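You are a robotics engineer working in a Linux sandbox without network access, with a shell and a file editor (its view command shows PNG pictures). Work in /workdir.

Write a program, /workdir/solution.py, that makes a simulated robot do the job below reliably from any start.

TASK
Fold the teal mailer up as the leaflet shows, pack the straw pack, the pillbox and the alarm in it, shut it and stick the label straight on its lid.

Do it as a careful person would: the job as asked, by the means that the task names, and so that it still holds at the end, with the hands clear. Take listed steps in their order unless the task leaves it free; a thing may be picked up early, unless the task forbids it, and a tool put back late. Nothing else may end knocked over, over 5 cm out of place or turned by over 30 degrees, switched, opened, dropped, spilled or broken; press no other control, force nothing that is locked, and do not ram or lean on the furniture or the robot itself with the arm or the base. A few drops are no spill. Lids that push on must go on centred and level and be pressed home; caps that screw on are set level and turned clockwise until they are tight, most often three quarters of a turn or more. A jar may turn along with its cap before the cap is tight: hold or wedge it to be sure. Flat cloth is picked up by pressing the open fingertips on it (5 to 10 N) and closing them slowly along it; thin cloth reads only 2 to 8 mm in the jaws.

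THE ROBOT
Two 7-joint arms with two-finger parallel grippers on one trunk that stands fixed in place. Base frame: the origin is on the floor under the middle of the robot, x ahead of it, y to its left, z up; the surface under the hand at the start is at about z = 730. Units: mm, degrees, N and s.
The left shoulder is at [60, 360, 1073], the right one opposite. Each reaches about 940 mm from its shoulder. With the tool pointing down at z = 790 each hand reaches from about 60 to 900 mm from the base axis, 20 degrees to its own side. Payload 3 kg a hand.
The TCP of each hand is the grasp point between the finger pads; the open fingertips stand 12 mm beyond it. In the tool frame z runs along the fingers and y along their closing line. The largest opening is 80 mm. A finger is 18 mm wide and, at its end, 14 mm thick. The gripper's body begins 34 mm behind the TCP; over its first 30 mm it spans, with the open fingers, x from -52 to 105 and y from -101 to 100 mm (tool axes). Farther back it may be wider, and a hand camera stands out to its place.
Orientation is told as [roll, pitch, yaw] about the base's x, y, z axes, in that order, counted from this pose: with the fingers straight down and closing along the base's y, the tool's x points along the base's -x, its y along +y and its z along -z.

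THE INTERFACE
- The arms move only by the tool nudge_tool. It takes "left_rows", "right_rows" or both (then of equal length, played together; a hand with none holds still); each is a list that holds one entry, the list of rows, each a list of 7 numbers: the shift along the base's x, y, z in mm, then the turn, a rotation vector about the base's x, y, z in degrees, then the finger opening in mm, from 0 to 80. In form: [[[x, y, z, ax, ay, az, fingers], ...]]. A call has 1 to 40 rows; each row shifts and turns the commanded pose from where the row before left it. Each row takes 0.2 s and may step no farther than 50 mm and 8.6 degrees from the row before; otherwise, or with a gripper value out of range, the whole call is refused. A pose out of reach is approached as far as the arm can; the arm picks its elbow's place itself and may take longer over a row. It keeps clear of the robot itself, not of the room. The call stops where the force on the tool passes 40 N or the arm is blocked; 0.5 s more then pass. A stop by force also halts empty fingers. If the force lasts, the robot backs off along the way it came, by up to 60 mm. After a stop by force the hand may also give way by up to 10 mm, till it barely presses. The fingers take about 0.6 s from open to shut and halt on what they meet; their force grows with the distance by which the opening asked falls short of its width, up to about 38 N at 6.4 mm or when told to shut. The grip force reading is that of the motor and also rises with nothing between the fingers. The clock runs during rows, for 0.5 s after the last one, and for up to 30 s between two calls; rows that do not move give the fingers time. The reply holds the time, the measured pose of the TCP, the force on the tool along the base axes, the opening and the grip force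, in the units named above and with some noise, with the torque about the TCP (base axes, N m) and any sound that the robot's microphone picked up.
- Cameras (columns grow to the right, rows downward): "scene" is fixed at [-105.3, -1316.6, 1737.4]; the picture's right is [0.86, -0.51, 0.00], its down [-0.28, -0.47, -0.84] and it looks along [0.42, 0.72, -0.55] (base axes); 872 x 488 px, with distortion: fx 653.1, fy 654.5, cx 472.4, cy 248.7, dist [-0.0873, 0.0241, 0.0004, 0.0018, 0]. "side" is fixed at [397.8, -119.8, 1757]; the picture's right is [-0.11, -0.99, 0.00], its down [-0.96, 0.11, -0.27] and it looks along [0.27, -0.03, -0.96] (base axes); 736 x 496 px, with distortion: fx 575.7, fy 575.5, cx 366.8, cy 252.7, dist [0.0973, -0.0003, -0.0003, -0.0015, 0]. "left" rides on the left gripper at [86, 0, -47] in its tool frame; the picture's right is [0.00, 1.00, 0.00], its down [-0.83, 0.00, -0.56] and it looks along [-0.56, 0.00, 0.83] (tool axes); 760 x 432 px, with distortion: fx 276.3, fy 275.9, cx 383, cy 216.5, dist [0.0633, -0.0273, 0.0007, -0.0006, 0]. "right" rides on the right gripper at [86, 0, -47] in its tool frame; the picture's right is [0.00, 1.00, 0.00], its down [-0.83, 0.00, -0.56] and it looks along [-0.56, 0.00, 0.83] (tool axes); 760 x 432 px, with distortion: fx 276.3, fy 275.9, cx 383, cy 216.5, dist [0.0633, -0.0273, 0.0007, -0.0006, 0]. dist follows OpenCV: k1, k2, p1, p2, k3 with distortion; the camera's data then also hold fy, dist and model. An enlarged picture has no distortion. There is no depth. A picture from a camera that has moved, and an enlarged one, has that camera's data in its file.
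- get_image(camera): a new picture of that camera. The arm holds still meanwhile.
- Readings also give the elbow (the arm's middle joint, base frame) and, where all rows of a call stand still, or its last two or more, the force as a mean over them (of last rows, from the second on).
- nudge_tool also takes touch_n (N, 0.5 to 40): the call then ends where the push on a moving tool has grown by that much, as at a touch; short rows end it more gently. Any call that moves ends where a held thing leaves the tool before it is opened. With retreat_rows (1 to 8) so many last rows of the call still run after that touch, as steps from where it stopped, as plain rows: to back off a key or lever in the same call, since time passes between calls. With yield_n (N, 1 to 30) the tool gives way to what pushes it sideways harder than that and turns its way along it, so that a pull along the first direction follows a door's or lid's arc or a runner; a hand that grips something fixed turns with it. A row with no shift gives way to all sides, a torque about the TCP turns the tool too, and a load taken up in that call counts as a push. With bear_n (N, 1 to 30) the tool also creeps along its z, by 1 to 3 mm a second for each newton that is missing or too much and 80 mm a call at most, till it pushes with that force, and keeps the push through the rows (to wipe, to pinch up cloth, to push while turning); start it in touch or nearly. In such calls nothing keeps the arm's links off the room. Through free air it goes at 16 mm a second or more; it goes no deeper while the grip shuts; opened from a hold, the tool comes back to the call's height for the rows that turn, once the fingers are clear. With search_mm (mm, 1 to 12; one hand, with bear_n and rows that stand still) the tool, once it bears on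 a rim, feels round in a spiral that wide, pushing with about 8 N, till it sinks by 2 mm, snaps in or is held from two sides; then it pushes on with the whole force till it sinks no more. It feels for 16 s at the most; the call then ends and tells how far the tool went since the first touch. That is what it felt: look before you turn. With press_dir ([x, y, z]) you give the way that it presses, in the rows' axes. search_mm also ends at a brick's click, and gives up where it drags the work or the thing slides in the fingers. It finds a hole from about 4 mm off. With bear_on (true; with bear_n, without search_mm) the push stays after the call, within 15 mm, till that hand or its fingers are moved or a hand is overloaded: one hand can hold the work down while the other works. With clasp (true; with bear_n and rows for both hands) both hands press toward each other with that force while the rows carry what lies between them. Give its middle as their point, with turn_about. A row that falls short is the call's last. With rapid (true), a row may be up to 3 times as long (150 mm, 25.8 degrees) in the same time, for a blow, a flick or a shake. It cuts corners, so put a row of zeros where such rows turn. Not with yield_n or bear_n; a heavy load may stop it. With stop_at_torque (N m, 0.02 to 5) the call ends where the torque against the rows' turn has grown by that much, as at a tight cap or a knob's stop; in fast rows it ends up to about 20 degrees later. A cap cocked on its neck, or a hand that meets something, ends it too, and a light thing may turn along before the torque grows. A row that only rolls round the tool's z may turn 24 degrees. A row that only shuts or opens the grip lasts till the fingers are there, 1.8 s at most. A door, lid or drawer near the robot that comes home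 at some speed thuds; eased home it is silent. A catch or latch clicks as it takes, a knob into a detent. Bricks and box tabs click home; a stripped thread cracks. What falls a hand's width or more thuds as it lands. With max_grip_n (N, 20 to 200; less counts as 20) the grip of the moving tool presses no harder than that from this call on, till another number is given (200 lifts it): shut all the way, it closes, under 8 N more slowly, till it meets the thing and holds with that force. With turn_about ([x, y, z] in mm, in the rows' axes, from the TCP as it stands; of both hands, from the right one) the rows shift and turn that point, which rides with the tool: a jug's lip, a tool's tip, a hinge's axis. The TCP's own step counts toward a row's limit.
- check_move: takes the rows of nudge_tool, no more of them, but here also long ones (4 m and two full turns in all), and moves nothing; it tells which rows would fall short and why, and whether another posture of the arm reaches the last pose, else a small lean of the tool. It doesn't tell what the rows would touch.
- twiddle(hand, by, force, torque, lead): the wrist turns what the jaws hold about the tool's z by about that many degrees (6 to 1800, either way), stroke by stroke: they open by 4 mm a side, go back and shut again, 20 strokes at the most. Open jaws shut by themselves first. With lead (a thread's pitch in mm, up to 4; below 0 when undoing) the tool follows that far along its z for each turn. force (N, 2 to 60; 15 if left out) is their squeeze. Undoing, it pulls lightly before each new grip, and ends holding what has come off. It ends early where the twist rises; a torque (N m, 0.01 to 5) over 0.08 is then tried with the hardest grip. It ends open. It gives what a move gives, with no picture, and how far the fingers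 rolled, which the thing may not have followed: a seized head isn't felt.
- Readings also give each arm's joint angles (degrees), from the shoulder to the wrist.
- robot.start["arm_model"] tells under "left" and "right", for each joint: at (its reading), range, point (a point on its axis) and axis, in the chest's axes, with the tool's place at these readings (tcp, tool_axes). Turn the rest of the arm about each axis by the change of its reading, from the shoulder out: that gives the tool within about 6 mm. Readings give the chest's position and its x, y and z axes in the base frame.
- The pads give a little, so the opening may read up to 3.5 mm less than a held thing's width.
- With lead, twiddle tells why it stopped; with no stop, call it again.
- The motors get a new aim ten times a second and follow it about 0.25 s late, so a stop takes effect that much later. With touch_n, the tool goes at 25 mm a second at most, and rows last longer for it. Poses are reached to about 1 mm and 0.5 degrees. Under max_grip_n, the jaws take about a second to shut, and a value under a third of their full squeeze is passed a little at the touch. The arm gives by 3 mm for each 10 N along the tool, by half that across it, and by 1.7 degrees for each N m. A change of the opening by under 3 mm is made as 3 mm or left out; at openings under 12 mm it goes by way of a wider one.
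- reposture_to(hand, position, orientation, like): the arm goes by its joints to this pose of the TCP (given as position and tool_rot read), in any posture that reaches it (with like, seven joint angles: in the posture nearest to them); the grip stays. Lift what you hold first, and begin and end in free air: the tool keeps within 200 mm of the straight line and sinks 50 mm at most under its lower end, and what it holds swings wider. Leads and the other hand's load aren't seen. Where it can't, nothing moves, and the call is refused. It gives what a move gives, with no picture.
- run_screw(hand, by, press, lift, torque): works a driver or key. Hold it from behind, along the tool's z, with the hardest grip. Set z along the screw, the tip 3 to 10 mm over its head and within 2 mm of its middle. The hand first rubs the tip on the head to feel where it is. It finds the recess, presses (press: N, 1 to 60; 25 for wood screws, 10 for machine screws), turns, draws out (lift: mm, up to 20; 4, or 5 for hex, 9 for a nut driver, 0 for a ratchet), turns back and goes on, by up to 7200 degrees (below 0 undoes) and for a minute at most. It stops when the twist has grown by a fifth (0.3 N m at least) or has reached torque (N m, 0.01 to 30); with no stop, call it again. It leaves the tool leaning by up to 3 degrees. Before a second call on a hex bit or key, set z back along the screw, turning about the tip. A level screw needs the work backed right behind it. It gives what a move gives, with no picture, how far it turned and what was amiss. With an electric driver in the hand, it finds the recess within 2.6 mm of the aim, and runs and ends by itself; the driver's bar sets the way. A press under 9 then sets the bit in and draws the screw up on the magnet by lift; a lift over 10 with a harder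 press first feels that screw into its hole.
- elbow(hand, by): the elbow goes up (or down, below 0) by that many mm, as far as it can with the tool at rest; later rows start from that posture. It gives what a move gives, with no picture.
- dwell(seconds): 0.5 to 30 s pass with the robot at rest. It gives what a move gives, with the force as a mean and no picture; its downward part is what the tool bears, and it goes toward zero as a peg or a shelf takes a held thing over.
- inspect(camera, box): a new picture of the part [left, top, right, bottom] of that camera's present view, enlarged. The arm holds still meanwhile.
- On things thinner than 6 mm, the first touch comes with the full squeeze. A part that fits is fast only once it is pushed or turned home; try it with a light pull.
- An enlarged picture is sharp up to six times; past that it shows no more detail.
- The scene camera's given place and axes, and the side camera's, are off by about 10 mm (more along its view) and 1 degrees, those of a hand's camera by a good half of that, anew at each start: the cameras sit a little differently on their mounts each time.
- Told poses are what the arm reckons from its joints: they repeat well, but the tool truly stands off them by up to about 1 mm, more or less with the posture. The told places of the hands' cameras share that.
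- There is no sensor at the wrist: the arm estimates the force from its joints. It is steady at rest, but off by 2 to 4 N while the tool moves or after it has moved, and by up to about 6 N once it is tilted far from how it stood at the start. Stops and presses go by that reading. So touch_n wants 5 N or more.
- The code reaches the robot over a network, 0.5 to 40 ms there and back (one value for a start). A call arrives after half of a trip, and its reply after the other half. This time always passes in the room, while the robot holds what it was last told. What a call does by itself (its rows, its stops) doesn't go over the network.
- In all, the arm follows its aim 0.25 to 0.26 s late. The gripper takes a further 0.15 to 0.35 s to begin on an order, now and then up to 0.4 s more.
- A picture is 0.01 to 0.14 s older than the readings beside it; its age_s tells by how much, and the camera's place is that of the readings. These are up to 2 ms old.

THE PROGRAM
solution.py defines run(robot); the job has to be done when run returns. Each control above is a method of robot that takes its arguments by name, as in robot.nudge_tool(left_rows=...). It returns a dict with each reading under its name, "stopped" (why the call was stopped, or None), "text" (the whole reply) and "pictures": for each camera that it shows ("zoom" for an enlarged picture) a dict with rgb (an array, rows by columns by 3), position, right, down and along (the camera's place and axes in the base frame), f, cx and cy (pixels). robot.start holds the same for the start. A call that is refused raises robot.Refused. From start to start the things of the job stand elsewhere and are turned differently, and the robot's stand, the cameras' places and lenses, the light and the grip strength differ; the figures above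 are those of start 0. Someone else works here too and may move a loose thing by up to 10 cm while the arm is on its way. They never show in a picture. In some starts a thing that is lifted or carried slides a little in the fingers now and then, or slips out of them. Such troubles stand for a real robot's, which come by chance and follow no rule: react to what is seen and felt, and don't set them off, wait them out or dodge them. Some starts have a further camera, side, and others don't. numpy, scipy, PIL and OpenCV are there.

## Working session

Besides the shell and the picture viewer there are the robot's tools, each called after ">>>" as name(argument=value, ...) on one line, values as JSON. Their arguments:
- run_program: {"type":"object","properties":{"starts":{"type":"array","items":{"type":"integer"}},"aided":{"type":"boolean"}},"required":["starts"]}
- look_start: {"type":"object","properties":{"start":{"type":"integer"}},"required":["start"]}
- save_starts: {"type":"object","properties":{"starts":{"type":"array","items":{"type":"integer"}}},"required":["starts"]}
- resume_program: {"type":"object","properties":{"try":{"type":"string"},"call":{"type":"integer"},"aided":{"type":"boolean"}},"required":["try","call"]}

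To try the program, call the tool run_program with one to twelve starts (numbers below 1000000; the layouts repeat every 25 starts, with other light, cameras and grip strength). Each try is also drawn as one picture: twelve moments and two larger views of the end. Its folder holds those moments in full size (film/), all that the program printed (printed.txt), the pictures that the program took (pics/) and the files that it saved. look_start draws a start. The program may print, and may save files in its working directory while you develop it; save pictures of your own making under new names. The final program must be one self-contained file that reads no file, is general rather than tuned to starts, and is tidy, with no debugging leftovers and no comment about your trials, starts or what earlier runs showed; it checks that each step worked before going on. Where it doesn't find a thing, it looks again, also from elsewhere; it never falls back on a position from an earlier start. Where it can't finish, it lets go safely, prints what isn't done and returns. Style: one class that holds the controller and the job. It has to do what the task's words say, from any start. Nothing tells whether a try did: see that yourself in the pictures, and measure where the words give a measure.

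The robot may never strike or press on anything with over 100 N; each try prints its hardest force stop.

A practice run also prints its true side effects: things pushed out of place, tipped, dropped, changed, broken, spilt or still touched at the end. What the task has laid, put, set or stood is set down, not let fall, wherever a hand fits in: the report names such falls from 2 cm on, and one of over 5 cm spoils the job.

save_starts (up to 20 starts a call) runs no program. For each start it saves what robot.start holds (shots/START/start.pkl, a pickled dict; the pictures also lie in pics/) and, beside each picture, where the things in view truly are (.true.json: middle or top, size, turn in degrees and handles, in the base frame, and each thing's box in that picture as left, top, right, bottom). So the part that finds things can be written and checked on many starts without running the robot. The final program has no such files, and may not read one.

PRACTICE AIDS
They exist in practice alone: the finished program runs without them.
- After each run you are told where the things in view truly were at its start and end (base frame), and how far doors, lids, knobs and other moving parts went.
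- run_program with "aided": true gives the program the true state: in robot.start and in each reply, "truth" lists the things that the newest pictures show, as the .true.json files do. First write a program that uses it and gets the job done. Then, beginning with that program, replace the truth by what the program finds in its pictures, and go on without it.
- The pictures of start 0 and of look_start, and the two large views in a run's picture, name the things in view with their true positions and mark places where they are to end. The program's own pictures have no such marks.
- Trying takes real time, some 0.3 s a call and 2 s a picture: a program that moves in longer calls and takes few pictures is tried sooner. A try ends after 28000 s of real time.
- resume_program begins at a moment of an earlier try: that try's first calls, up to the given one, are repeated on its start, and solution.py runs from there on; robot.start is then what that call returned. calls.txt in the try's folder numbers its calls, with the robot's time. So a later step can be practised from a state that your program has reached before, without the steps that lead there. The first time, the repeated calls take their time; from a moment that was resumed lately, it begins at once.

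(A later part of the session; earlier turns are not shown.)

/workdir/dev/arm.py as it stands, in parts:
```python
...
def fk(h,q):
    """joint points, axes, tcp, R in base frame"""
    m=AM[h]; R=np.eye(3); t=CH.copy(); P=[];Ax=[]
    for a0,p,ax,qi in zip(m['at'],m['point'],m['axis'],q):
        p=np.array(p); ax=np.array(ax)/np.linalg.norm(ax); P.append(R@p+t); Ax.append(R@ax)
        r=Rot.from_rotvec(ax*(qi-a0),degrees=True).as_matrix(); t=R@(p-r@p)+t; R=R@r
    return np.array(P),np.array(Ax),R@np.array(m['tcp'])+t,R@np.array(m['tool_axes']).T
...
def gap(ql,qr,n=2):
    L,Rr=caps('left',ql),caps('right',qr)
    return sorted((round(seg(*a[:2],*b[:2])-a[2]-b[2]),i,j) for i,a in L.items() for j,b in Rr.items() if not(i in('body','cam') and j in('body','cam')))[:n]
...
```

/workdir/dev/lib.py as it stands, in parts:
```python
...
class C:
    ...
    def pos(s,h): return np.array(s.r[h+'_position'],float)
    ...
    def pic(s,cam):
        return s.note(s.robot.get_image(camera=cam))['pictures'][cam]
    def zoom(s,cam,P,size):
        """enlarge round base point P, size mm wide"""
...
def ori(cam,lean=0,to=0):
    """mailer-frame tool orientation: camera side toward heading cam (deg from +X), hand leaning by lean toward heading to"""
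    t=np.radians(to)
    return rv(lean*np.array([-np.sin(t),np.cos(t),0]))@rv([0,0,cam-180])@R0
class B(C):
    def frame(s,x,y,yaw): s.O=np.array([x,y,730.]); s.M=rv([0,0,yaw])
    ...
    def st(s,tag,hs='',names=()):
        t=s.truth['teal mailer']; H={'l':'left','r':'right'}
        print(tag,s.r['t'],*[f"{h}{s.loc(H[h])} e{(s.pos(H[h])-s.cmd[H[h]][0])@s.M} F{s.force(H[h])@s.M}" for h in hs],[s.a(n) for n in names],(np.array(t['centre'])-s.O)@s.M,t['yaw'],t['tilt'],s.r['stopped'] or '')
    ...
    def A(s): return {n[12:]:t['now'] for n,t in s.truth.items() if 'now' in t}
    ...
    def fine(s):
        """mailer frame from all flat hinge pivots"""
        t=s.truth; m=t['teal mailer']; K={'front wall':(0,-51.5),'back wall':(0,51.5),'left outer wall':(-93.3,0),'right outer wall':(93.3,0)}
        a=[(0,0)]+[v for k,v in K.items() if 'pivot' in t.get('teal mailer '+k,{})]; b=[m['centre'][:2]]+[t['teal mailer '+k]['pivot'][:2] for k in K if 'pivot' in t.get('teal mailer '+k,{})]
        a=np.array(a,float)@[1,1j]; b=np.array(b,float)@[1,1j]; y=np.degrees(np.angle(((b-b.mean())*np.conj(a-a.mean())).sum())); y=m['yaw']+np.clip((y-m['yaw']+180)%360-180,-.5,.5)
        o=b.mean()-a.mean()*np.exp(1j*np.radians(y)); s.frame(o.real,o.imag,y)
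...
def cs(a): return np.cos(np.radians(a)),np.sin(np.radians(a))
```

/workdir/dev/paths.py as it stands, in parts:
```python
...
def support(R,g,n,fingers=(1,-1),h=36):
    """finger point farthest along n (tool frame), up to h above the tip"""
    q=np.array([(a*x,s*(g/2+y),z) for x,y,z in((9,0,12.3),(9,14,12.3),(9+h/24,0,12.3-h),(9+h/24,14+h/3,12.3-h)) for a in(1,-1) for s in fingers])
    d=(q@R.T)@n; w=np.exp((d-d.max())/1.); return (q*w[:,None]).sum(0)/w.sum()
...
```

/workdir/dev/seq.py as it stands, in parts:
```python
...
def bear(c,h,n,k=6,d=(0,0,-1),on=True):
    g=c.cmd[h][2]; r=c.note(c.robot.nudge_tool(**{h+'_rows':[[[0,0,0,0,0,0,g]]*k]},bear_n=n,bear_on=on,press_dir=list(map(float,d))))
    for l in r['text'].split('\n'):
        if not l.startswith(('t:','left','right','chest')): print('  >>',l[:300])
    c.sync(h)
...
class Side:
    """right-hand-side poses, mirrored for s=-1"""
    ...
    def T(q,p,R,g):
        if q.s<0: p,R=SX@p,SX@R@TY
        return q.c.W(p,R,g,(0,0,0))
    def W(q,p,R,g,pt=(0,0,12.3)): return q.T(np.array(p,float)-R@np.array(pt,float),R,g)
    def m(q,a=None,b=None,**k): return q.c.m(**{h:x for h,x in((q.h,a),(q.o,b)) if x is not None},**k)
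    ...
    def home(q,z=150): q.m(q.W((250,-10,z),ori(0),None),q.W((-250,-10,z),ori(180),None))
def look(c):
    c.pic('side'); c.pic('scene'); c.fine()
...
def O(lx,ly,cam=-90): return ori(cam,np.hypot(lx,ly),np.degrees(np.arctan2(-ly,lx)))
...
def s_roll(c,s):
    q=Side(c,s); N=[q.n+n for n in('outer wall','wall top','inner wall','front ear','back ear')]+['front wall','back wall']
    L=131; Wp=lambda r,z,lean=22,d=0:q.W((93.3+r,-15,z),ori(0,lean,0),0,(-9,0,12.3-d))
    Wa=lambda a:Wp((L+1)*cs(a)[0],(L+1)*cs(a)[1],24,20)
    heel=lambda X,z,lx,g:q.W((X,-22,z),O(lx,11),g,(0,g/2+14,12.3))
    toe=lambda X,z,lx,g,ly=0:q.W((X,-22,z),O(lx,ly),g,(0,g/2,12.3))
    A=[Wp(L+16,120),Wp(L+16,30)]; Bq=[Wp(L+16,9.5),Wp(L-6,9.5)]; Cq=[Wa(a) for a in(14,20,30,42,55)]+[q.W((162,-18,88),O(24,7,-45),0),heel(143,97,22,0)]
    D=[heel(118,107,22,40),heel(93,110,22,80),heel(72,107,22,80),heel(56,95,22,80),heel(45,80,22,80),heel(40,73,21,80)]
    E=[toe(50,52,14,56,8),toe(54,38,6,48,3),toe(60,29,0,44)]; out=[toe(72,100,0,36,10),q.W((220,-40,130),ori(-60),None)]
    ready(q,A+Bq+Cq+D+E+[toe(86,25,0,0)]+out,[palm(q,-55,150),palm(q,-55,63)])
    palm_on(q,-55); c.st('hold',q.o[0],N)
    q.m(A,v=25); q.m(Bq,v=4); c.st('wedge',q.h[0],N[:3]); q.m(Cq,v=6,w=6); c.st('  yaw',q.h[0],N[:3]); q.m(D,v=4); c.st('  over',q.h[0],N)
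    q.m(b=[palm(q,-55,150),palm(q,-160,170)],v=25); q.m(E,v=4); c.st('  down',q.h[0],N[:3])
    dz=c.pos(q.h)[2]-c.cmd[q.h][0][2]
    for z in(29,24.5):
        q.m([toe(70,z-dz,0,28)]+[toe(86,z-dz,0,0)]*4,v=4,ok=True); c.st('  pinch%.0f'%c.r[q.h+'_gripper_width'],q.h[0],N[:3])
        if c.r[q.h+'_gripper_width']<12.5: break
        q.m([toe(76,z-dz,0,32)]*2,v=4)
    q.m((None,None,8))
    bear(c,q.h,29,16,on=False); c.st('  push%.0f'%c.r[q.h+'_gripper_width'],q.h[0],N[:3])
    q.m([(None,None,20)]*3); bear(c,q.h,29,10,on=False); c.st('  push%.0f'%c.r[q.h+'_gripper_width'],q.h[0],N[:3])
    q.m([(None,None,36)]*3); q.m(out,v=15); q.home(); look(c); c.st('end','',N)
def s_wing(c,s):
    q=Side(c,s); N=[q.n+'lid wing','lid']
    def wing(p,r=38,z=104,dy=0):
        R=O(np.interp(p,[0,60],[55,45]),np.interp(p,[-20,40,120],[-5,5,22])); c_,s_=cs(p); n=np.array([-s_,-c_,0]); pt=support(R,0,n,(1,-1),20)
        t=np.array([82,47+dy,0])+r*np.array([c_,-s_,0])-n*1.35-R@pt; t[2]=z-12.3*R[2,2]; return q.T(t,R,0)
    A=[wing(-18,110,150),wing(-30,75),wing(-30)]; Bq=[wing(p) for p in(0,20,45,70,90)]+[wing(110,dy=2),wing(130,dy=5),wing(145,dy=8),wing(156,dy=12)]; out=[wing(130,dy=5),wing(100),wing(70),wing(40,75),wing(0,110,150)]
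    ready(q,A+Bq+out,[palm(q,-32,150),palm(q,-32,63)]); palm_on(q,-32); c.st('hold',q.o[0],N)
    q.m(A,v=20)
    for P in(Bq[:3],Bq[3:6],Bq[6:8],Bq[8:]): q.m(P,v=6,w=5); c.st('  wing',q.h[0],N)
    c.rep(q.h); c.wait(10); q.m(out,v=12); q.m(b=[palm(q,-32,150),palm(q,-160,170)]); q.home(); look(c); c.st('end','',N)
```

```bash
cd /workdir; cat dev/post.py; cat dev/model.py; cat dev/paths.py; cat dev/arm.py
```

```text
import numpy as np, pickle
from scipy.spatial.transform import Rotation as Rot
class Arm:
    def __init__(s,start,hand):
        m=start['arm_model'][hand]; s.at=np.array(m['at']); s.lim=np.array(m['range']); ch=np.array(start['chest position'])
        s.pt=np.array(m['point'])+ch; a=np.array(m['axis']); s.ax=a/np.linalg.norm(a,axis=1)[:,None]; s.tcp=np.array(m['tcp'])+ch
        s.R=Rot.from_matrix(np.array(m['tool_axes']).T).as_matrix(); s.k=1 if hand=='right' else -1
        s.K=np.array([np.cross(np.eye(3),a) for a in s.ax])
    def fk(s,q):
        n=len(q); R=np.tile(np.eye(3),(n,1,1)); t=np.zeros((n,3)); P=[];A=[]
        for j in range(7):
            a=np.radians(q[:,j]-s.at[j])[:,None,None]; r=np.eye(3)+np.sin(a)*s.K[j]+(1-np.cos(a))*(s.K[j]@s.K[j])
            P.append(R@s.pt[j]+t); A.append(R@s.ax[j]); R=R@r; t=P[-1]-R@s.pt[j]
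        return np.stack(P,1),np.stack(A,1),R@s.tcp+t,R@s.R
    def step(s,q,p,R,null=0):
        P,A,t,r=s.fk(q); e=np.c_[(p-t)/300,Rot.from_matrix(R@r.transpose(0,2,1)).as_rotvec()]
        J=np.concatenate([np.cross(A,t[:,None]-P)/300,A],2).transpose(0,2,1); Jt=J.transpose(0,2,1)
        d=np.degrees(Jt@np.linalg.solve(J@Jt+1e-5*np.eye(6),e[...,None]))[...,0]
        return q+np.clip(d,-20,20)
    def track(s,q,path):
        _,_,t,r=s.fk(q[:1]); p0,R0=t[0],r[0]; out=[q]
        for p,R,*_ in path:
            a=Rot.from_matrix(R@R0.T).as_rotvec(); n=int(max(np.linalg.norm(p-p0)/12,np.linalg.norm(a)/.035))+1
            for i in range(1,n+1):
                q=s.step(q,p0+(p-p0)*i/n,Rot.from_rotvec(a*i/n).as_matrix()@R0)
                if i%4==0 or i==n: out.append(q)
            p0,R0=p,R
        return np.array(out)
    def family(s,q):
        q=np.array([q],float); _,_,t,R=s.fk(q); out=[q[0]]
        for sg in(1,-1):
            u=q.copy(); d=np.array([-1,0,1,0,0,0,0.])*sg
            for i in range(1,41):
                P,A,_,_=s.fk(u); J=np.c_[np.cross(A[0],t[0]-P[0])/300,A[0]].T; n=np.linalg.svd(J)[2][-1]; d=n*np.sign(n@d)
                u=s.step(u+4*d,t[0],R[0])
                if np.any(u<s.lim[:,0]+8) or np.any(u>s.lim[:,1]-8): break
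                if i%3==0: out.append(s.step(u,t[0],R[0])[0])
        return np.array(sorted(out,key=lambda v:v[2]))
    def balls(s,q):
        P,A,t,R=s.fk(q); W=P[:,4]; d=s.k*A[:,4]; b=s.k*A[:,5]; z=R[:,:,2]; F=t-207*z
        c=[(P[:,3],75),(W-300*d,60),(W-230*d,60),(W-150*d+62*b,38),(W-80*d+78*b,40),(W+88*b,50),(W+40*b,52),(W-10*b,52),(F-40*z,48),(F+25*z,50),(F+90*z,47)]
        return np.stack([x for x,_ in c],1),np.array([r for _,r in c])
def gaps(a,qa,b,qb):
    A,ra=a.balls(qa); B,rb=b.balls(qb)
    return (np.linalg.norm(A[:,None,:,None]-B[None,:,None],axis=-1)-ra[:,None]-rb).min((2,3))
def plan(a,qa,pa,b,qb,pb,obst=None,show=False):
    """worker a follows pa while holder b stands at the end of pb"""
    res=[]
    for arm,q,p in((a,qa,pa),(b,qb,pb)):
        F=arm.family(q); T=arm.track(F,p); m=np.minimum(T-arm.lim[:,0],arm.lim[:,1]-T).min((0,2))
        sc=np.minimum(3*m,60)-.15*np.abs(F[:,2]-10)-.1*np.abs(T[:,:,4]).max(0)
        ob=np.full(len(F),99.)
        if obst is not None:
            C,r=arm.balls(T.reshape(-1,7)); ob=(np.linalg.norm(C[:,:8,None]-obst,axis=-1)-r[:8,None]).min((1,2)).reshape(T.shape[:2]).min(0); sc+=np.minimum(ob,40)*2
        res.append((F,T,m,sc,ob))
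    (Fa,Ta,ma,sa,oa),(Fb,Tb,mb,sb,ob)=res
    G=gaps(a,Ta.reshape(-1,7),b,Tb[-1]).reshape(len(Ta),len(Fa),len(Fb)).min(0)
    S=2*np.minimum(G,60)+sa[:,None]+sb; i,j=np.unravel_index(S.argmax(),S.shape)
    info=f'j3 {Fa[i,2]:.0f},{Fb[j,2]:.0f} gap {G[i,j]:.0f} lim {ma[i]:.0f},{mb[j]:.0f} obst {oa[i]:.0f},{ob[j]:.0f} j5 {Ta[:,i,4].min():.0f}..{Ta[:,i,4].max():.0f} j6min {Ta[:,i,5].min():.0f}'
    if show: print(Fa[:,2].round(),'\n',G[:,j].round(),'\n',ma.round(),'\n',oa.round())
    return Fa[i],Fb[j],info
import numpy as np, cv2
from scipy.spatial import ConvexHull
from scipy.spatial.transform import Rotation as Rot
def mir(p): return p+[(-x,y) for x,y in p[::-1]]
def miry(p): return p+[(x,-y) for x,y in p[::-1]]
PAN={'floor':(None,None,None,[(-93.3,-51.5),(93.3,-51.5),(93.3,51.5),(-93.3,51.5)]),
 'front wall':('floor',(0,-51.5),(0,-1),mir([(0,-103.4),(7,-106),(12,-114),(90,-114),(90,-51.5)])),
 'back wall':('floor',(0,51.5),(0,1),mir([(90,51.5),(90,114.5)])),
 'lid':('back wall',(0,114.5),(0,1),mir([(82.5,114.5),(82.5,214.4)])),
 'tuck flap':('lid',(0,214.4),(0,1),mir([(77.4,214.4),(77.5,248),(76,257),(70.5,265),(64,269.5),(56,271.3)]))}
EAR=[(90,55),(133.5,54.8),(137.5,59),(137.3,96.5),(112.5,111),(90,112.3)]
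for n,s in(('left',-1),('right',1)):
    f=lambda p,k=1:[(s*x,k*y) for x,y in p]
    PAN[n+' front ear']=('front wall',(s*90,0),(s,0),f(EAR,-1)); PAN[n+' back ear']=('back wall',(s*90,0),(s,0),f(EAR))
    PAN[n+' outer wall']=('floor',(s*93.3,0),(s,0),f(miry([(93.3,53),(156.3,53)])))
    PAN[n+' wall top']=(n+' outer wall',(s*156.3,0),(s,0),f(miry([(156.3,49),(163,48.6)])))
    PAN[n+' inner wall']=(n+' wall top',(s*163,0),(s,0),f(miry([(163,48.6),(224.2,45.5),(224.2,10.7),(227.4,7.7)])))
    PAN[n+' lid wing']=('lid',(s*82,0),(s,0),f([(82,118),(91,118.8),(98.5,121.5),(109,128),(121,139.3),(128.5,148.5),(136,160),(136,189),(82,208.7)]))
def samp(poly):
    p=np.array(poly,float); q=[]
    for a,b in zip(p,np.roll(p,-1,0)): q+=list(np.linspace(a,b,int(np.linalg.norm(b-a)/2)+2))
    lo,hi=p.min(0),p.max(0); c=p.astype('f4')
    q+=[(x,y) for x in np.arange(lo[0],hi[0],3) for y in np.arange(lo[1],hi[1],3) if cv2.pointPolygonTest(c,(float(x),float(y)),False)>0]
    q=np.array(q); return np.vstack([np.c_[q,np.full(len(q),z)] for z in(0,2.7)])
PTS={n:samp(v[3]) for n,v in PAN.items()}
def fk(A):
    T={}
    for n,(par,h,o,_) in PAN.items():
        if par is None: T[n]=(np.eye(3),np.zeros(3)); continue
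        R=Rot.from_rotvec(np.cross([*o,0],[0,0,1])*A.get(n,0),degrees=True).as_matrix(); h=np.array([*h,1.35]); Rp,tp=T[par]
        T[n]=(Rp@R,Rp@(h-R@h)+tp)
    return T
def sym(p): return [(a*x,b*y,z) for x,y,z in p for a in(1,-1) for b in(1,-1)]
def parts(g):
    P={'body':sym([(15,95,-34),(20,101,-48),(22,101,-90),(31,30,-100),(20,95,-112)]),
       'nbox':[(x,y,z) for x in(-29,-52) for y in(-14,14) for z in(-45,-90)],
       'cam':[(x,y,z) for x,z in((101,-43),(75,-60),(114,-66),(90,-88)) for y in(-17,17)],
       'stalk':[(x,y,z) for x,z in((82,-70),(86,-82),(28,-92),(30,-104)) for y in(-8,8)],
       'wrist':[(46*np.cos(a),46*np.sin(a),z) for a in np.arange(0,6.28,.52) for z in(-105,-260)]}
    for s in(1,-1): P['f+' if s>0 else 'f-']=[(a*x,s*(g/2+y),z) for x,y,z in((9,0,12.3),(9,14,12.3),(10.5,26,-24),(10.5,26,-40),(10.5,11,-40),(9,0,-8)) for a in(1,-1)]
    return {k:np.array(v,float) for k,v in P.items()}
def dense(v):
    h=ConvexHull(v); q=[]
    for s in h.simplices:
        for i,j in((0,1),(1,2),(0,2)): q+=list(np.linspace(v[s[i]],v[s[j]],int(np.linalg.norm(v[s[i]]-v[s[j]])/4)+2))
    return np.array(q)
_c={}
def hand(g):
    g=round(g)
    if g not in _c: _c[g]={k:(v,ConvexHull(v).equations,dense(v)) for k,v in parts(g).items()}
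    return _c[g]
def clear(pose,A,other=None):
    """pose=(tcp,R,g) in the mailer frame -> {(part,panel):gap}"""
    p,R,g=pose; H=hand(g); T=fk(A); out={}
    for n,(Rp,tp) in T.items():
        q=(PTS[n]@Rp.T+tp-p)@R
        for k,(v,E,_) in H.items(): out[k,n]=(q@E[:,:3].T+E[:,3]).max(1).min()
    for k,(v,E,_) in H.items(): out[k,'table']=(v@R.T+p)[:,2].min()
    if other is not None:
        for k2,(_,_,d) in hand(other[2]).items():
            q=(d@other[1].T+other[0]-p)@R
            for k,(v,E,_) in H.items(): out[k,'other '+k2]=(q@E[:,:3].T+E[:,3]).max(1).min()
    return out
def report(tag,pose,A,other=None,lim=6):
    o=clear(pose,A,other); print(tag,'; '.join(f'{a}/{b} {v:.1f}' for (a,b),v in sorted(o.items(),key=lambda kv:kv[1]) if v<lim))
def draw(A,poses,az=-60,el=25,size=420,scale=1.0,centre=(0,0,70)):
    a,e=np.radians([az,el]); v=np.array([np.cos(a)*np.cos(e),np.sin(a)*np.cos(e),np.sin(e)]); r=np.array([-np.sin(a),np.cos(a),0]); u=np.cross(v,r)
    im=np.full((size,size,3),255,np.uint8); pr=lambda q:np.c_[size/2+scale*((q-centre)@r),size/2-scale*((q-centre)@u)].astype(np.int32)
    F=[]
    for n,(Rp,tp) in fk(A).items():
        q=np.c_[PAN[n][3],np.full(len(PAN[n][3]),1.35)]@Rp.T+tp; F.append((q.mean(0)@v,pr(q),(150,150,40)))
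    for p,R,g in poses:
        for k,(q,_,_) in hand(g).items(): q=q@R.T+p; F.append((q.mean(0)@v,cv2.convexHull(pr(q))[:,0],(60,60,200) if k[0]=='f' else(170,170,170)))
    for _,q,c in sorted(F,key=lambda f:f[0]):
        o=im.copy(); cv2.fillPoly(o,[q],c); im=cv2.addWeighted(im,.45,o,.55,0); cv2.polylines(im,[q],True,(0,0,0),1)
    return im
from lib import *
import model
def P(p,R,g,pt): return (np.array(p,float)-R@np.array(pt,float),R,g)
def chk(tag,items,skip=(),lim=8,other=None):
    best={}
    for t,pose,A in items:
        for k,v in model.clear(pose,A,other).items():
            if any(k[0].startswith(a) and k[1]==b for a,b in skip): continue
            if v<best.get(k,(99,))[0]: best[k]=(v,t)
    print(tag,'; '.join(f'{a}/{b} {v:.0f}@{t}' for (a,b),(v,t) in sorted(best.items(),key=lambda kv:kv[1][0]) if v<lim))
def support(R,g,n,fingers=(1,-1),h=36):
    """finger point farthest along n (tool frame), up to h above the tip"""
    q=np.array([(a*x,s*(g/2+y),z) for x,y,z in((9,0,12.3),(9,14,12.3),(9+h/24,0,12.3-h),(9+h/24,14+h/3,12.3-h)) for a in(1,-1) for s in fingers])
    d=(q@R.T)@n; w=np.exp((d-d.max())/1.); return (q*w[:,None]).sum(0)/w.sum()
def ear(front,psi,r,z,R,g,fingers,h):
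    k=1 if front else -1; c,s=cs(psi); d=np.array([c,k*s,0]); n=np.array([-s,k*c,0])
    pt=support(R,g,n,fingers,h); p=np.array([90,-k*52.5,0])+d*r-n*1.35; tcp=p-R@pt
    tip=min((tcp+R@np.array([0,f*(g/2+7),12.3]))[2] for f in fingers); tcp[2]+=z-tip
    return tcp,R,g
import numpy as np, pickle
from scipy.spatial.transform import Rotation as Rot
D=pickle.load(open('/workdir/shots/6/start.pkl','rb')); AM=D['arm_model']; CH=np.array(D['chest position'])
def fk(h,q):
    """joint points, axes, tcp, R in base frame"""
    m=AM[h]; R=np.eye(3); t=CH.copy(); P=[];Ax=[]
    for a0,p,ax,qi in zip(m['at'],m['point'],m['axis'],q):
        p=np.array(p); ax=np.array(ax)/np.linalg.norm(ax); P.append(R@p+t); Ax.append(R@ax)
        r=Rot.from_rotvec(ax*(qi-a0),degrees=True).as_matrix(); t=R@(p-r@p)+t; R=R@r
    return np.array(P),np.array(Ax),R@np.array(m['tcp'])+t,R@np.array(m['tool_axes']).T
def caps(h,q):
    P,A,t,R=fk(h,q); k=1 if h=='right' else -1; W=P[4]; d=k*A[4]; b=k*A[5]; z=R[:,2]; F=t-207*z
    return {'upper':(P[1],P[2],62),'elbow':(P[3]-50*A[3],P[3]+50*A[3],62),'fore':(W-330*d,W-230*d,58),'bar':(W-190*d+55*b,W+92*b,36),'bulge':(W+50*b,W+88*b,50),
            'j6':(W-10*b,W+40*b,50),'link6':(W,F,46),'j7':(F-40*z,F+90*z,47),'body':(t-72*z-70*R[:,1],t-72*z+70*R[:,1],31),'cam':(t-85*z+40*R[:,0],t-65*z+95*R[:,0],20)}
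def seg(a,b,c,d):
    u=np.linspace(0,1,12)[:,None]; p=a+u*(b-a); e=d-c; s=np.clip((p-c)@e/(e@e),0,1); return np.linalg.norm(p-c-s[:,None]*e,axis=1).min()
def gap(ql,qr,n=2):
    L,Rr=caps('left',ql),caps('right',qr)
    return sorted((round(seg(*a[:2],*b[:2])-a[2]-b[2]),i,j) for i,a in L.items() for j,b in Rr.items() if not(i in('body','cam') and j in('body','cam')))[:n]
def ik(h,p,R,q,j1=None):
    q=np.array(q,float)
    for it in range(200):
        P,A,t,r=fk(h,q); e=np.r_[(p-t)/300,Rot.from_matrix(R@r.T).as_rotvec()]; J=np.vstack([np.cross(A,t-P).T/300,A.T])
        if j1 is not None: e=np.r_[e,np.radians(j1-q[0])]; J=np.vstack([J,np.eye(7)[0]])
        if np.abs(e).max()<1e-4: return q
        dq=np.degrees(np.linalg.solve(J.T@J+1e-4*np.eye(7),J.T@e)); q+=dq*min(1,10/np.abs(dq).max())
if __name__=='__main__':
    l1=[56.6,25.2,-7.3,138.2,100.6,16.9,-137.7]; l2=[57.3,16.7,-10.4,144.2,96.5,20.3,-135.5]
    for r in([-17.3,17.1,45.8,154.9,12.6,-6.9,12.1],[14.8,23.7,21.1,148.1,16.1,-9.9,16.3],[26.0,24.3,11.9,146.6,18.9,-8.6,16.6],[42.0,25.7,-2.5,144.7,21.5,-5.5,18.0],[58.3,27.7,-17.7,143.6,22.3,-3.4,21.0]): print(gap(l1,r,3))
    for r in([16.3,27.4,22.9,145.7,30.2,-19.0,3.5],[29.0,28.4,12.8,143.3,37.8,-17.1,0.6],[50.9,29.4,-7.2,141.9,37.9,-11.2,6.4],[66.3,31.9,-21.3,141.3,40.9,-6.1,7.9]): print(gap(l2,r,3))
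```

View /workdir/runs/046_start6/film.png

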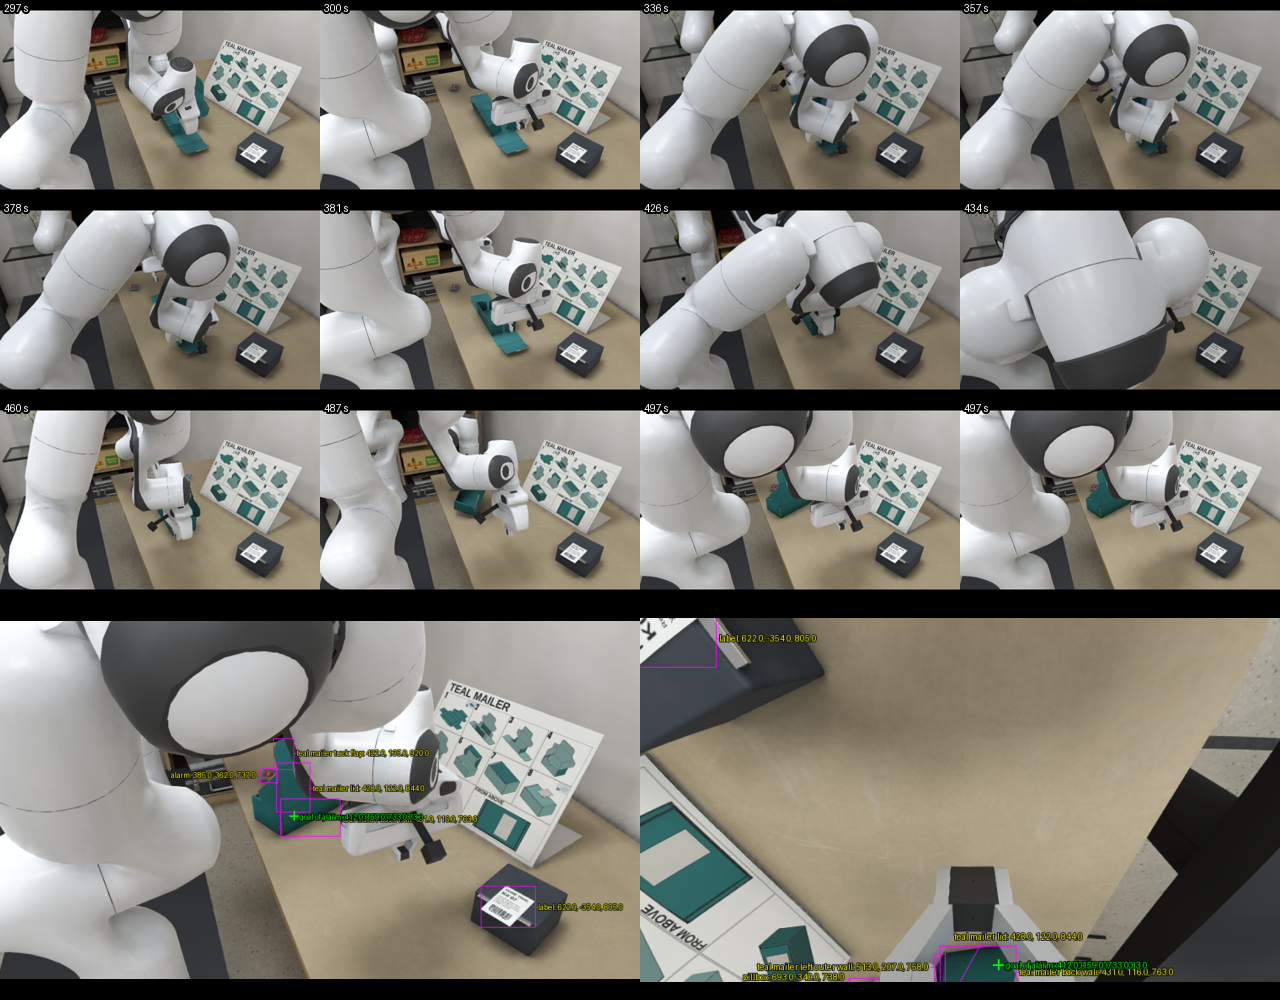

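```bash
cd /workdir; cat dev/t_post.py; sed -n 190,215p runs/046_start6/calls.txt | cut -c1-200
```

```text
from post import *
from lib import ori,rv,cs
from paths import P,chk,support
import model,time
np.set_printoptions(suppress=True,precision=0,linewidth=200)
D=pickle.load(open('/workdir/shots/6/start.pkl','rb')); L,Rr=Arm(D,'left'),Arm(D,'right'); M=rv([0,0,-90])
def O(lx,ly,cam=-90): return ori(cam,np.hypot(lx,ly),np.degrees(np.arctan2(-ly,lx)))
T=(0,0,12.3)
heel=lambda X,z,lx,g,ly=10:P((X,-22,z),O(lx,ly),g,(0,g/2+14,12.3)); toe=lambda X,z,lx,g,ly:P((X,-22,z),O(lx,ly),g,(0,g/2,12.3))
Wp=lambda r,z,lean=22,d=0:P((93.3+r,-15,z),ori(0,lean,0),0,(-9,0,12.3-d))
roll=[Wp(147,40),Wp(125,9.5)]+[Wp(132*cs(a)[0],132*cs(a)[1],24,20) for a in(14,30,55)]+[P((162,-18,88),O(24,7,-45),0,T),heel(143,97,22,0),heel(93,110,22,80),heel(56,95,22,80),heel(40,73,21,80)]
fin=[toe(50,52,14,56,7),toe(54,38,6,48,3),toe(60,25,0,44,0),toe(86,25,0,0,0),toe(72,100,0,36,10),P((220,-40,130),ori(-60),0,T),P((250,-10,200),ori(0),0,T)]
def hold(X,z=63): return P((X,-52,z),O(7,0),0,(0,-95,-34))
def wing(p,lx,ly,r=38,z=104):
    R=O(lx,ly); c,s=cs(p); n=np.array([-s,-c,0]); pt=support(R,0,n,(1,-1),20); q=np.array([82,47,0])+r*np.array([c,-s,0])-n*1.35; t=q-R@pt; t[2]=z-12.3*R[2,2]; return t,R,0
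A0={'front wall':89,'back wall':89,'lid':5,'tuck flap':10,**{f'{s} {n}':90 for s in('left','right') for n in('front ear','back ear','outer wall','wall top','inner wall')}}
if __name__=='__main__':
  print(hold(-60)[1].round(2)); model.report('hold',hold(-60),A0,lim=15)
  for lx,ly in((45,20),(35,25),(20,30),(10,32)):
    chk(f'wing {lx} {ly}',[(p,wing(p,lx,ly),{**A0,'right lid wing':max(p,0)}) for p in(-20,0,30,60,90,120,140,154)],skip=[('f','right lid wing')],lim=12,other=hold(-32))
  for x,y in((480,0),(500,-120),(500,80),(590,0),(590,-150)):
    W=lambda ps:[(np.array([x,y,730])+M@p,M@R) for p,R,g in ps]
    qr=Rr.track(np.array([Rr.at]),W([P((250,-10,200),ori(0),0,T)]))[-1,0]; ql=L.track(np.array([L.at]),W([P((-250,-10,200),ori(180),0,T)]))[-1,0]
    ob=np.array([x,y,730])+np.array([(X,35,z) for X in(-75,-25,25,75) for z in(160,220)])@M.T
    t=time.time(); print(x,y,'roll',plan(Rr,qr,W(roll+fin[:4]),L,ql,W([hold(-60,150),hold(-60)]),ob)[2],round(time.time()-t,1))
    for lx,ly in((45,20),(20,30)): print('     wing',lx,ly,plan(Rr,qr,W([wing(-30,lx,ly,z=170)]+[wing(p,lx,ly) for p in(-30,30,90,154)]),L,ql,W([hold(-32,150),hold(-32)]),ob)[2])
190 431.5 s nudge_tool
191 434.4 s nudge_tool
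192 434.4 s get_image
193 434.4 s get_image
194 437.9 s reposture_to
195 440.2 s reposture_to
196 443.7 s nudge_tool
197 445.6 s nudge_tool
198 447.3 s nudge_tool
199 449.2 s nudge_tool
200 452.1 s nudge_tool
201 459.6 s nudge_tool
202 464.5 s nudge_tool
203 466.9 s nudge_tool
204 469.4 s nudge_tool
205 471.4 s nudge_tool
206 472.1 s nudge_tool
207 475.8 s nudge_tool
208 478.4 s nudge_tool
209 480.9 s nudge_tool
210 483.3 s nudge_tool
211 486.8 s nudge_tool
212 489.7 s nudge_tool
213 489.8 s get_image
214 489.8 s get_image
215 492.9 s reposture_to
```

```bash
cd /workdir; python - <<'E'
s=open('dev/seq.py').read()
a=s.index("    dz=c.pos(q.h)[2]-c.cmd[q.h][0][2]\n    for z in(29,24.5)"); b=s.index("def s_wing")
s=s[:a]+"""    roll_end(c,s)
def roll_end(c,s):
    q=Side(c,s); N=[q.n+n for n in('outer wall','wall top','inner wall')]
    toe=lambda X,z,lx,g,ly=0:q.W((X,-22,z),O(lx,ly),g,(0,g/2,12.3))
    out=[toe(72,100,0,36,10),q.W((220,-40,130),ori(-60),None)]
    G=lambda:'%.1f/%.0f'%(c.r[q.h+'_gripper_width'],c.r[q.h+'_grasp_force'])
    for k in range(4):
        q.m([toe(70,26,0,28),toe(78,25,0,20)]+[toe(85.3,25,0,8)]*5,v=4,ok=True); c.st('  pinch'+G(),q.h[0],N)
        bear(c,q.h,29,14,on=False); c.st('  push'+G(),q.h[0],N)
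        if 'click' in c.r['text']: break
        q.m([(None,None,22)]*3); bear(c,q.h,29,8,on=False); c.st('  push'+G(),q.h[0],N)
    q.m([(None,None,20)]*3); bear(c,q.h,29,8,on=False); c.st('  push'+G(),q.h[0],N)
    q.m([(None,None,36)]*3); q.m(out,v=15); q.home(); look(c); c.st('end','',N)
"""+s[b:]
open('dev/seq.py','w').write(s)
E
cat > solution.py <<'E'
import sys,time; sys.path.insert(0,'/workdir/dev')
from seq import *
def run(robot):
    c=B(robot); c.frame(480.2,-1.2,-90)
    try:
        c.cmd['left'][2]=44; roll_end(c,-1); s_wing(c,1); s_wing(c,-1); print(c.A())
    except Abort: c.pic('scene')
E
```

```text
(no output)
```

>>> resume_program(try="046_start6", call=204, aided=true)

```text
start 6: the program ran to its end; ended at 509 s after 18 calls; force stops 1, the hardest at 40 N; side effects: kit box right dust is still touched; kit box left side is still touched; picture: runs/047_start6/film.png
truly, at the start (base frame, mm): teal mailer middle [420.0, -37.0, 731.0], turned -94.0 degrees; straw pack middle [598.0, 343.0, 738.0], turned -98.0 degrees; teal mailer inside top [424.0, -38.0, 733.0], turned -94.0 degrees; pillbox middle [693.0, 340.0, 738.0], turned 52.0 degrees; alarm middle [385.0, 362.0, 737.0], turned -114.0 degrees; label middle [622.0, -354.0, 805.0], turned -68.0 degrees; teal mailer left inner wall middle [432.0, 156.0, 731.0], turned to -0.0 degrees (shut 90.0, open 0.0); teal mailer back wall middle [503.0, -43.0, 731.0], turned to -0.0 degrees (shut 90.0, open 0.0); teal mailer right back ear middle [494.0, -155.0, 731.0], turned to 0.0 degrees (shut 90.0, open 0.0); teal mailer left wall top middle [430.0, 122.0, 731.0], turned to -0.0 degrees (shut 90.0, open 0.0); teal mailer right outer wall middle [412.0, -162.0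, 731.0], turned to -0.0 degrees (shut 90.0, open 0.0); teal mailer lid middle [584.0, -48.0, 731.0], turned to -0.0 degrees (shut 90.0, open 0.0); teal mailer right lid wing middle [577.0, -153.0, 731.0], turned to 0.0 degrees (shut 90.0, open 0.0); teal mailer left outer wall middle [428.0, 87.0, 731.0], turned to -0.0 degrees (shut 90.0, open 0.0); teal mailer right wall top middle [410.0, -197.0, 731.0], turned to -0.0 degrees (shut 90.0, open 0.0); teal mailer front wall middle [337.0, -32.0, 731.0], turned to 0.0 degrees (shut 90.0, open 0.0)
truly, at the end (base frame, mm): teal mailer middle [487.0, 3.0, 733.0], turned -94.0 degrees; straw pack middle [598.0, 343.0, 738.0], turned -98.0 degrees; teal mailer inside top [491.0, 2.0, 734.0], turned -94.0 degrees; pillbox middle [693.0, 340.0, 738.0], turned 52.0 degrees; alarm middle [385.0, 362.0, 737.0], turned -114.0 degrees; label middle [622.0, -354.0, 805.0], turned -68.0 degrees; teal mailer right lid wing middle [500.0, -80.0, 841.0], turned to 87.1 degrees (shut 90.0, open 0.0); teal mailer left front ear middle [464.0, 94.0, 761.0], turned to 90.0 degrees (shut 90.0, open 0.0); teal mailer right wall top middle [481.0, -87.0, 796.0], turned to 94.4 degrees (shut 90.0, open 0.0); teal mailer left wall top middle [492.0, 93.0, 795.0], turned to 89.4 degrees (shut 90.0, open 0.0); teal mailer left outer wall middle [493.0, 96.0, 763.0], turned to 89.8 degrees (shut 90.0, open 0.0); teal mailer left inner wall middle [492.0, 89.0, 764.0], turned to 89.9 degrees (shut 90.0, open 0.0); teal mailer right outer wall middle [481.0, -90.0, 765.0], turned to 89.6 degrees (shut 90.0, open 0.0); teal mailer right inner wall middle [482.0, -83.0, 765.0], turned to 85.0 degrees (shut 90.0, open 0.0); teal mailer right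 back ear middle [510.0, -89.0, 763.0], turned to 89.5 degrees (shut 90.0, open 0.0); teal mailer left back ear middle [521.0, 91.0, 761.0], turned to 90.1 degrees (shut 90.0, open 0.0)
truly, parts that move: teal mailer left inner wall turns from 90 (shut) to 0 (open) degrees: -0 at the start, -0 to 122.6 on the way, 89.9 at the end; teal mailer back wall turns from 90 (shut) to 0 (open) degrees: -0 at the start, -0 to 89.3 on the way, 89.3 at the end; teal mailer right back ear turns from 90 (shut) to 0 (open) degrees: 0 at the start, 0 to 90.1 on the way, 89.5 at the end; teal mailer left wall top turns from 90 (shut) to 0 (open) degrees: -0 at the start, -0.1 to 91.2 on the way, 89.4 at the end; teal mailer right outer wall turns from 90 (shut) to 0 (open) degrees: -0 at the start, -0.1 to 90.4 on the way, 89.6 at the end; teal mailer lid turns from 90 (shut) to 0 (open) degrees: -0 at the start, -0 to 9.2 on the way, 5.9 at the end; teal mailer right lid wing turns from 90 (shut) to 0 (open) degrees: 0 at the start, -1 to 88.8 on the way, 87.1 at the end; teal mailer left outer wall turns from 90 (shut) to 0 (open) degrees: -0 at the start, -0.1 to 90.5 on the way, 89.8 at the end
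  pinch9.2/13 472.2 l[-90.  -22.4  24.8] e[-0.7 -0.4 -0.2] F[-1.3 -1.7  0.6] [90.5, 55.9, 122.6] [-0.2 12.8  2. ] -90.0 0 
  >> heard: click
  push9.6/10 475.5 l[-89.1 -20.7  20.2] e[0. 0. 0.] F[-4.4 -4.7 28.5] [89.7, 82.8, 97.6] [ 0.8 13.8  2. ] -90.0 0 
  push20.5/0 479.6 l[-87.2 -20.2  19. ] e[0. 0. 0.] F[ -3.4 -11.2  30. ] [90.4, 91.2, 89.2] [ 2.8 13.8  1. ] -91.0 0 
end 488.1 [89.6, 89.9, 89.5] [0.8 0.  1. ] -91.0 0 
plan j3 13,7 gap 111 lim 22,22 obst 80,109 j5 1..126 j6min 24
  repost 1.8 [-8.4 -0.1  8.6 -0.   0.4  0.  -0.2] 
  repost 1.9 [ 42.4   0.  -42.4   0.    0.3  -0.1  -0.1] 
hold 499.0 l[-134.   -55.8   37.7] e[0. 0. 0.] F[-3.7 -2.9 16.3] [-0.9, 5.9] [1.8 0.  1. ] -91.0 0 
  wing 506.4 r[121.   31.4 104.8] e[1.4 0.7 0.8] F[ 3.   0.9 -1.1] [23.1, 5.9] [1.8 0.  3. ] -91.0 2 
STOP stopped in row 10 (left hand): the force on the tool passed its limit at 40 N (the reading [56.6, 22.1, -21.3, 142.5, -2.3, 22.6, 37.9] [-6.0, 19.1, 31.7, 139.3, 119.1, 28.1, -91.7]
```

```bash
cd /workdir/dev; python -c "
import arm,numpy as np
l=[56.6, 22.1, -21.3, 142.5, -2.3, 22.6, 37.9];r=[-6.0, 19.1, 31.7, 139.3, 119.1, 28.1, -91.7]
print(arm.gap(l,r,4)); 
for h,q in(('left',l),('right',r)):
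    P,A,t,R=arm.fk(h,q); print(t.round(),R.round(2))
"; cd ..; ls runs/047_start6/film runs/047_start6/pics; tail -5 runs/047_start6/calls.txt
```

```text
[(122, 'j7', 'body'), (123, 'link6', 'body'), (156, 'bulge', 'body'), (163, 'body', 'j7')]
[441. 126. 783.] [[-1.    0.01  0.01]
 [ 0.01  0.98  0.18]
 [-0.01  0.18 -0.98]]
[ 495. -101.  843.] [[-0.95 -0.12  0.3 ]
 [ 0.15  0.68  0.72]
 [-0.29  0.72 -0.63]]
runs/047_start6/film:
00_297s.png
01_312s.png
02_333s.png
03_357s.png
04_378s.png
05_404s.png
06_426s.png
07_449s.png
08_475s.png
09_488s.png
10_509s.png
11_509s.png

runs/047_start6/pics:
266_side.json
266_side.png
267_scene.json
267_scene.png
276_scene.json
276_scene.png
218 499.0 s nudge_tool
219 503.3 s nudge_tool
220 506.4 s nudge_tool
221 509.3 s nudge_tool
222 509.3 s get_image
```

View /workdir/runs/047_start6/film.png

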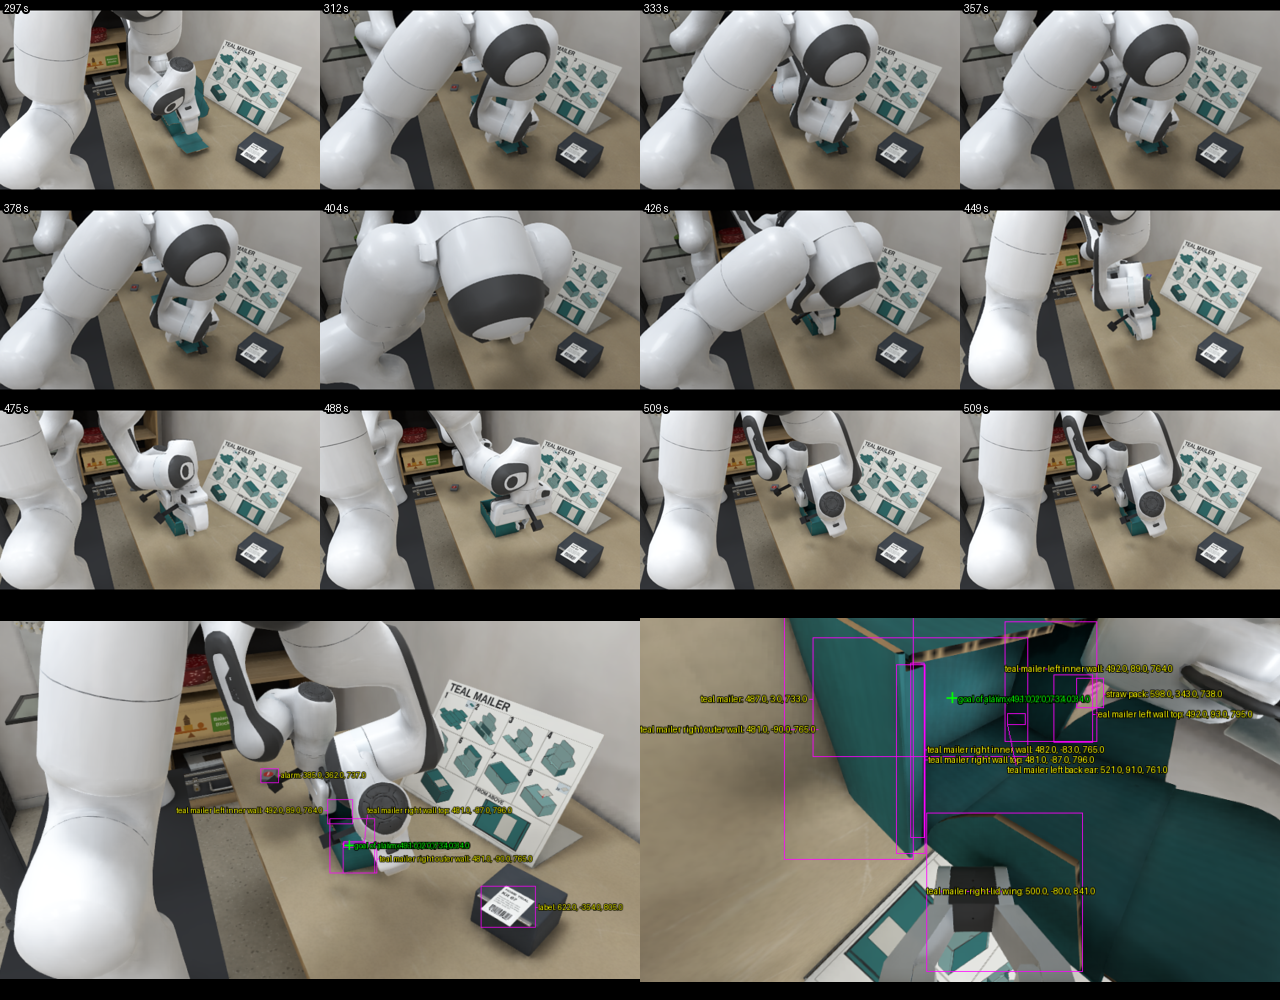

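```bash
cd /workdir
cat > solution.py <<'E'
import sys,time; sys.path.insert(0,'/workdir/dev')
from seq import *
def run(robot):
    c=B(robot); c.frame(480.2,-1.2,-90); c.pic('side'); c.fine(); q=Side(c,1); N=['right lid wing','lid','back wall','right wall top']
    def wing(p,r=38,z=104,dy=0):
        R=O(np.interp(p,[0,60],[55,45]),np.interp(p,[-20,40,120],[-5,5,22])); c_,s_=cs(p); n=np.array([-s_,-c_,0]); pt=support(R,0,n,(1,-1),20)
        t=np.array([82,47+dy,0])+r*np.array([c_,-s_,0])-n*1.35-R@pt; t[2]=z-12.3*R[2,2]; return q.T(t,R,0)
    try:
        for p in range(50,115,6):
            q.m(wing(p),v=6,w=5); c.st(str(p),'rl',N); print(c.r['left_ft_torque'],c.r['left_tool_rot'])
    except Abort: print(c.r['text'])
    c.pic('scene'); c.pic('left'); c.pic('right'); c.zoom('side',[480,0,780],400)
E
```

```text
(no output)
```

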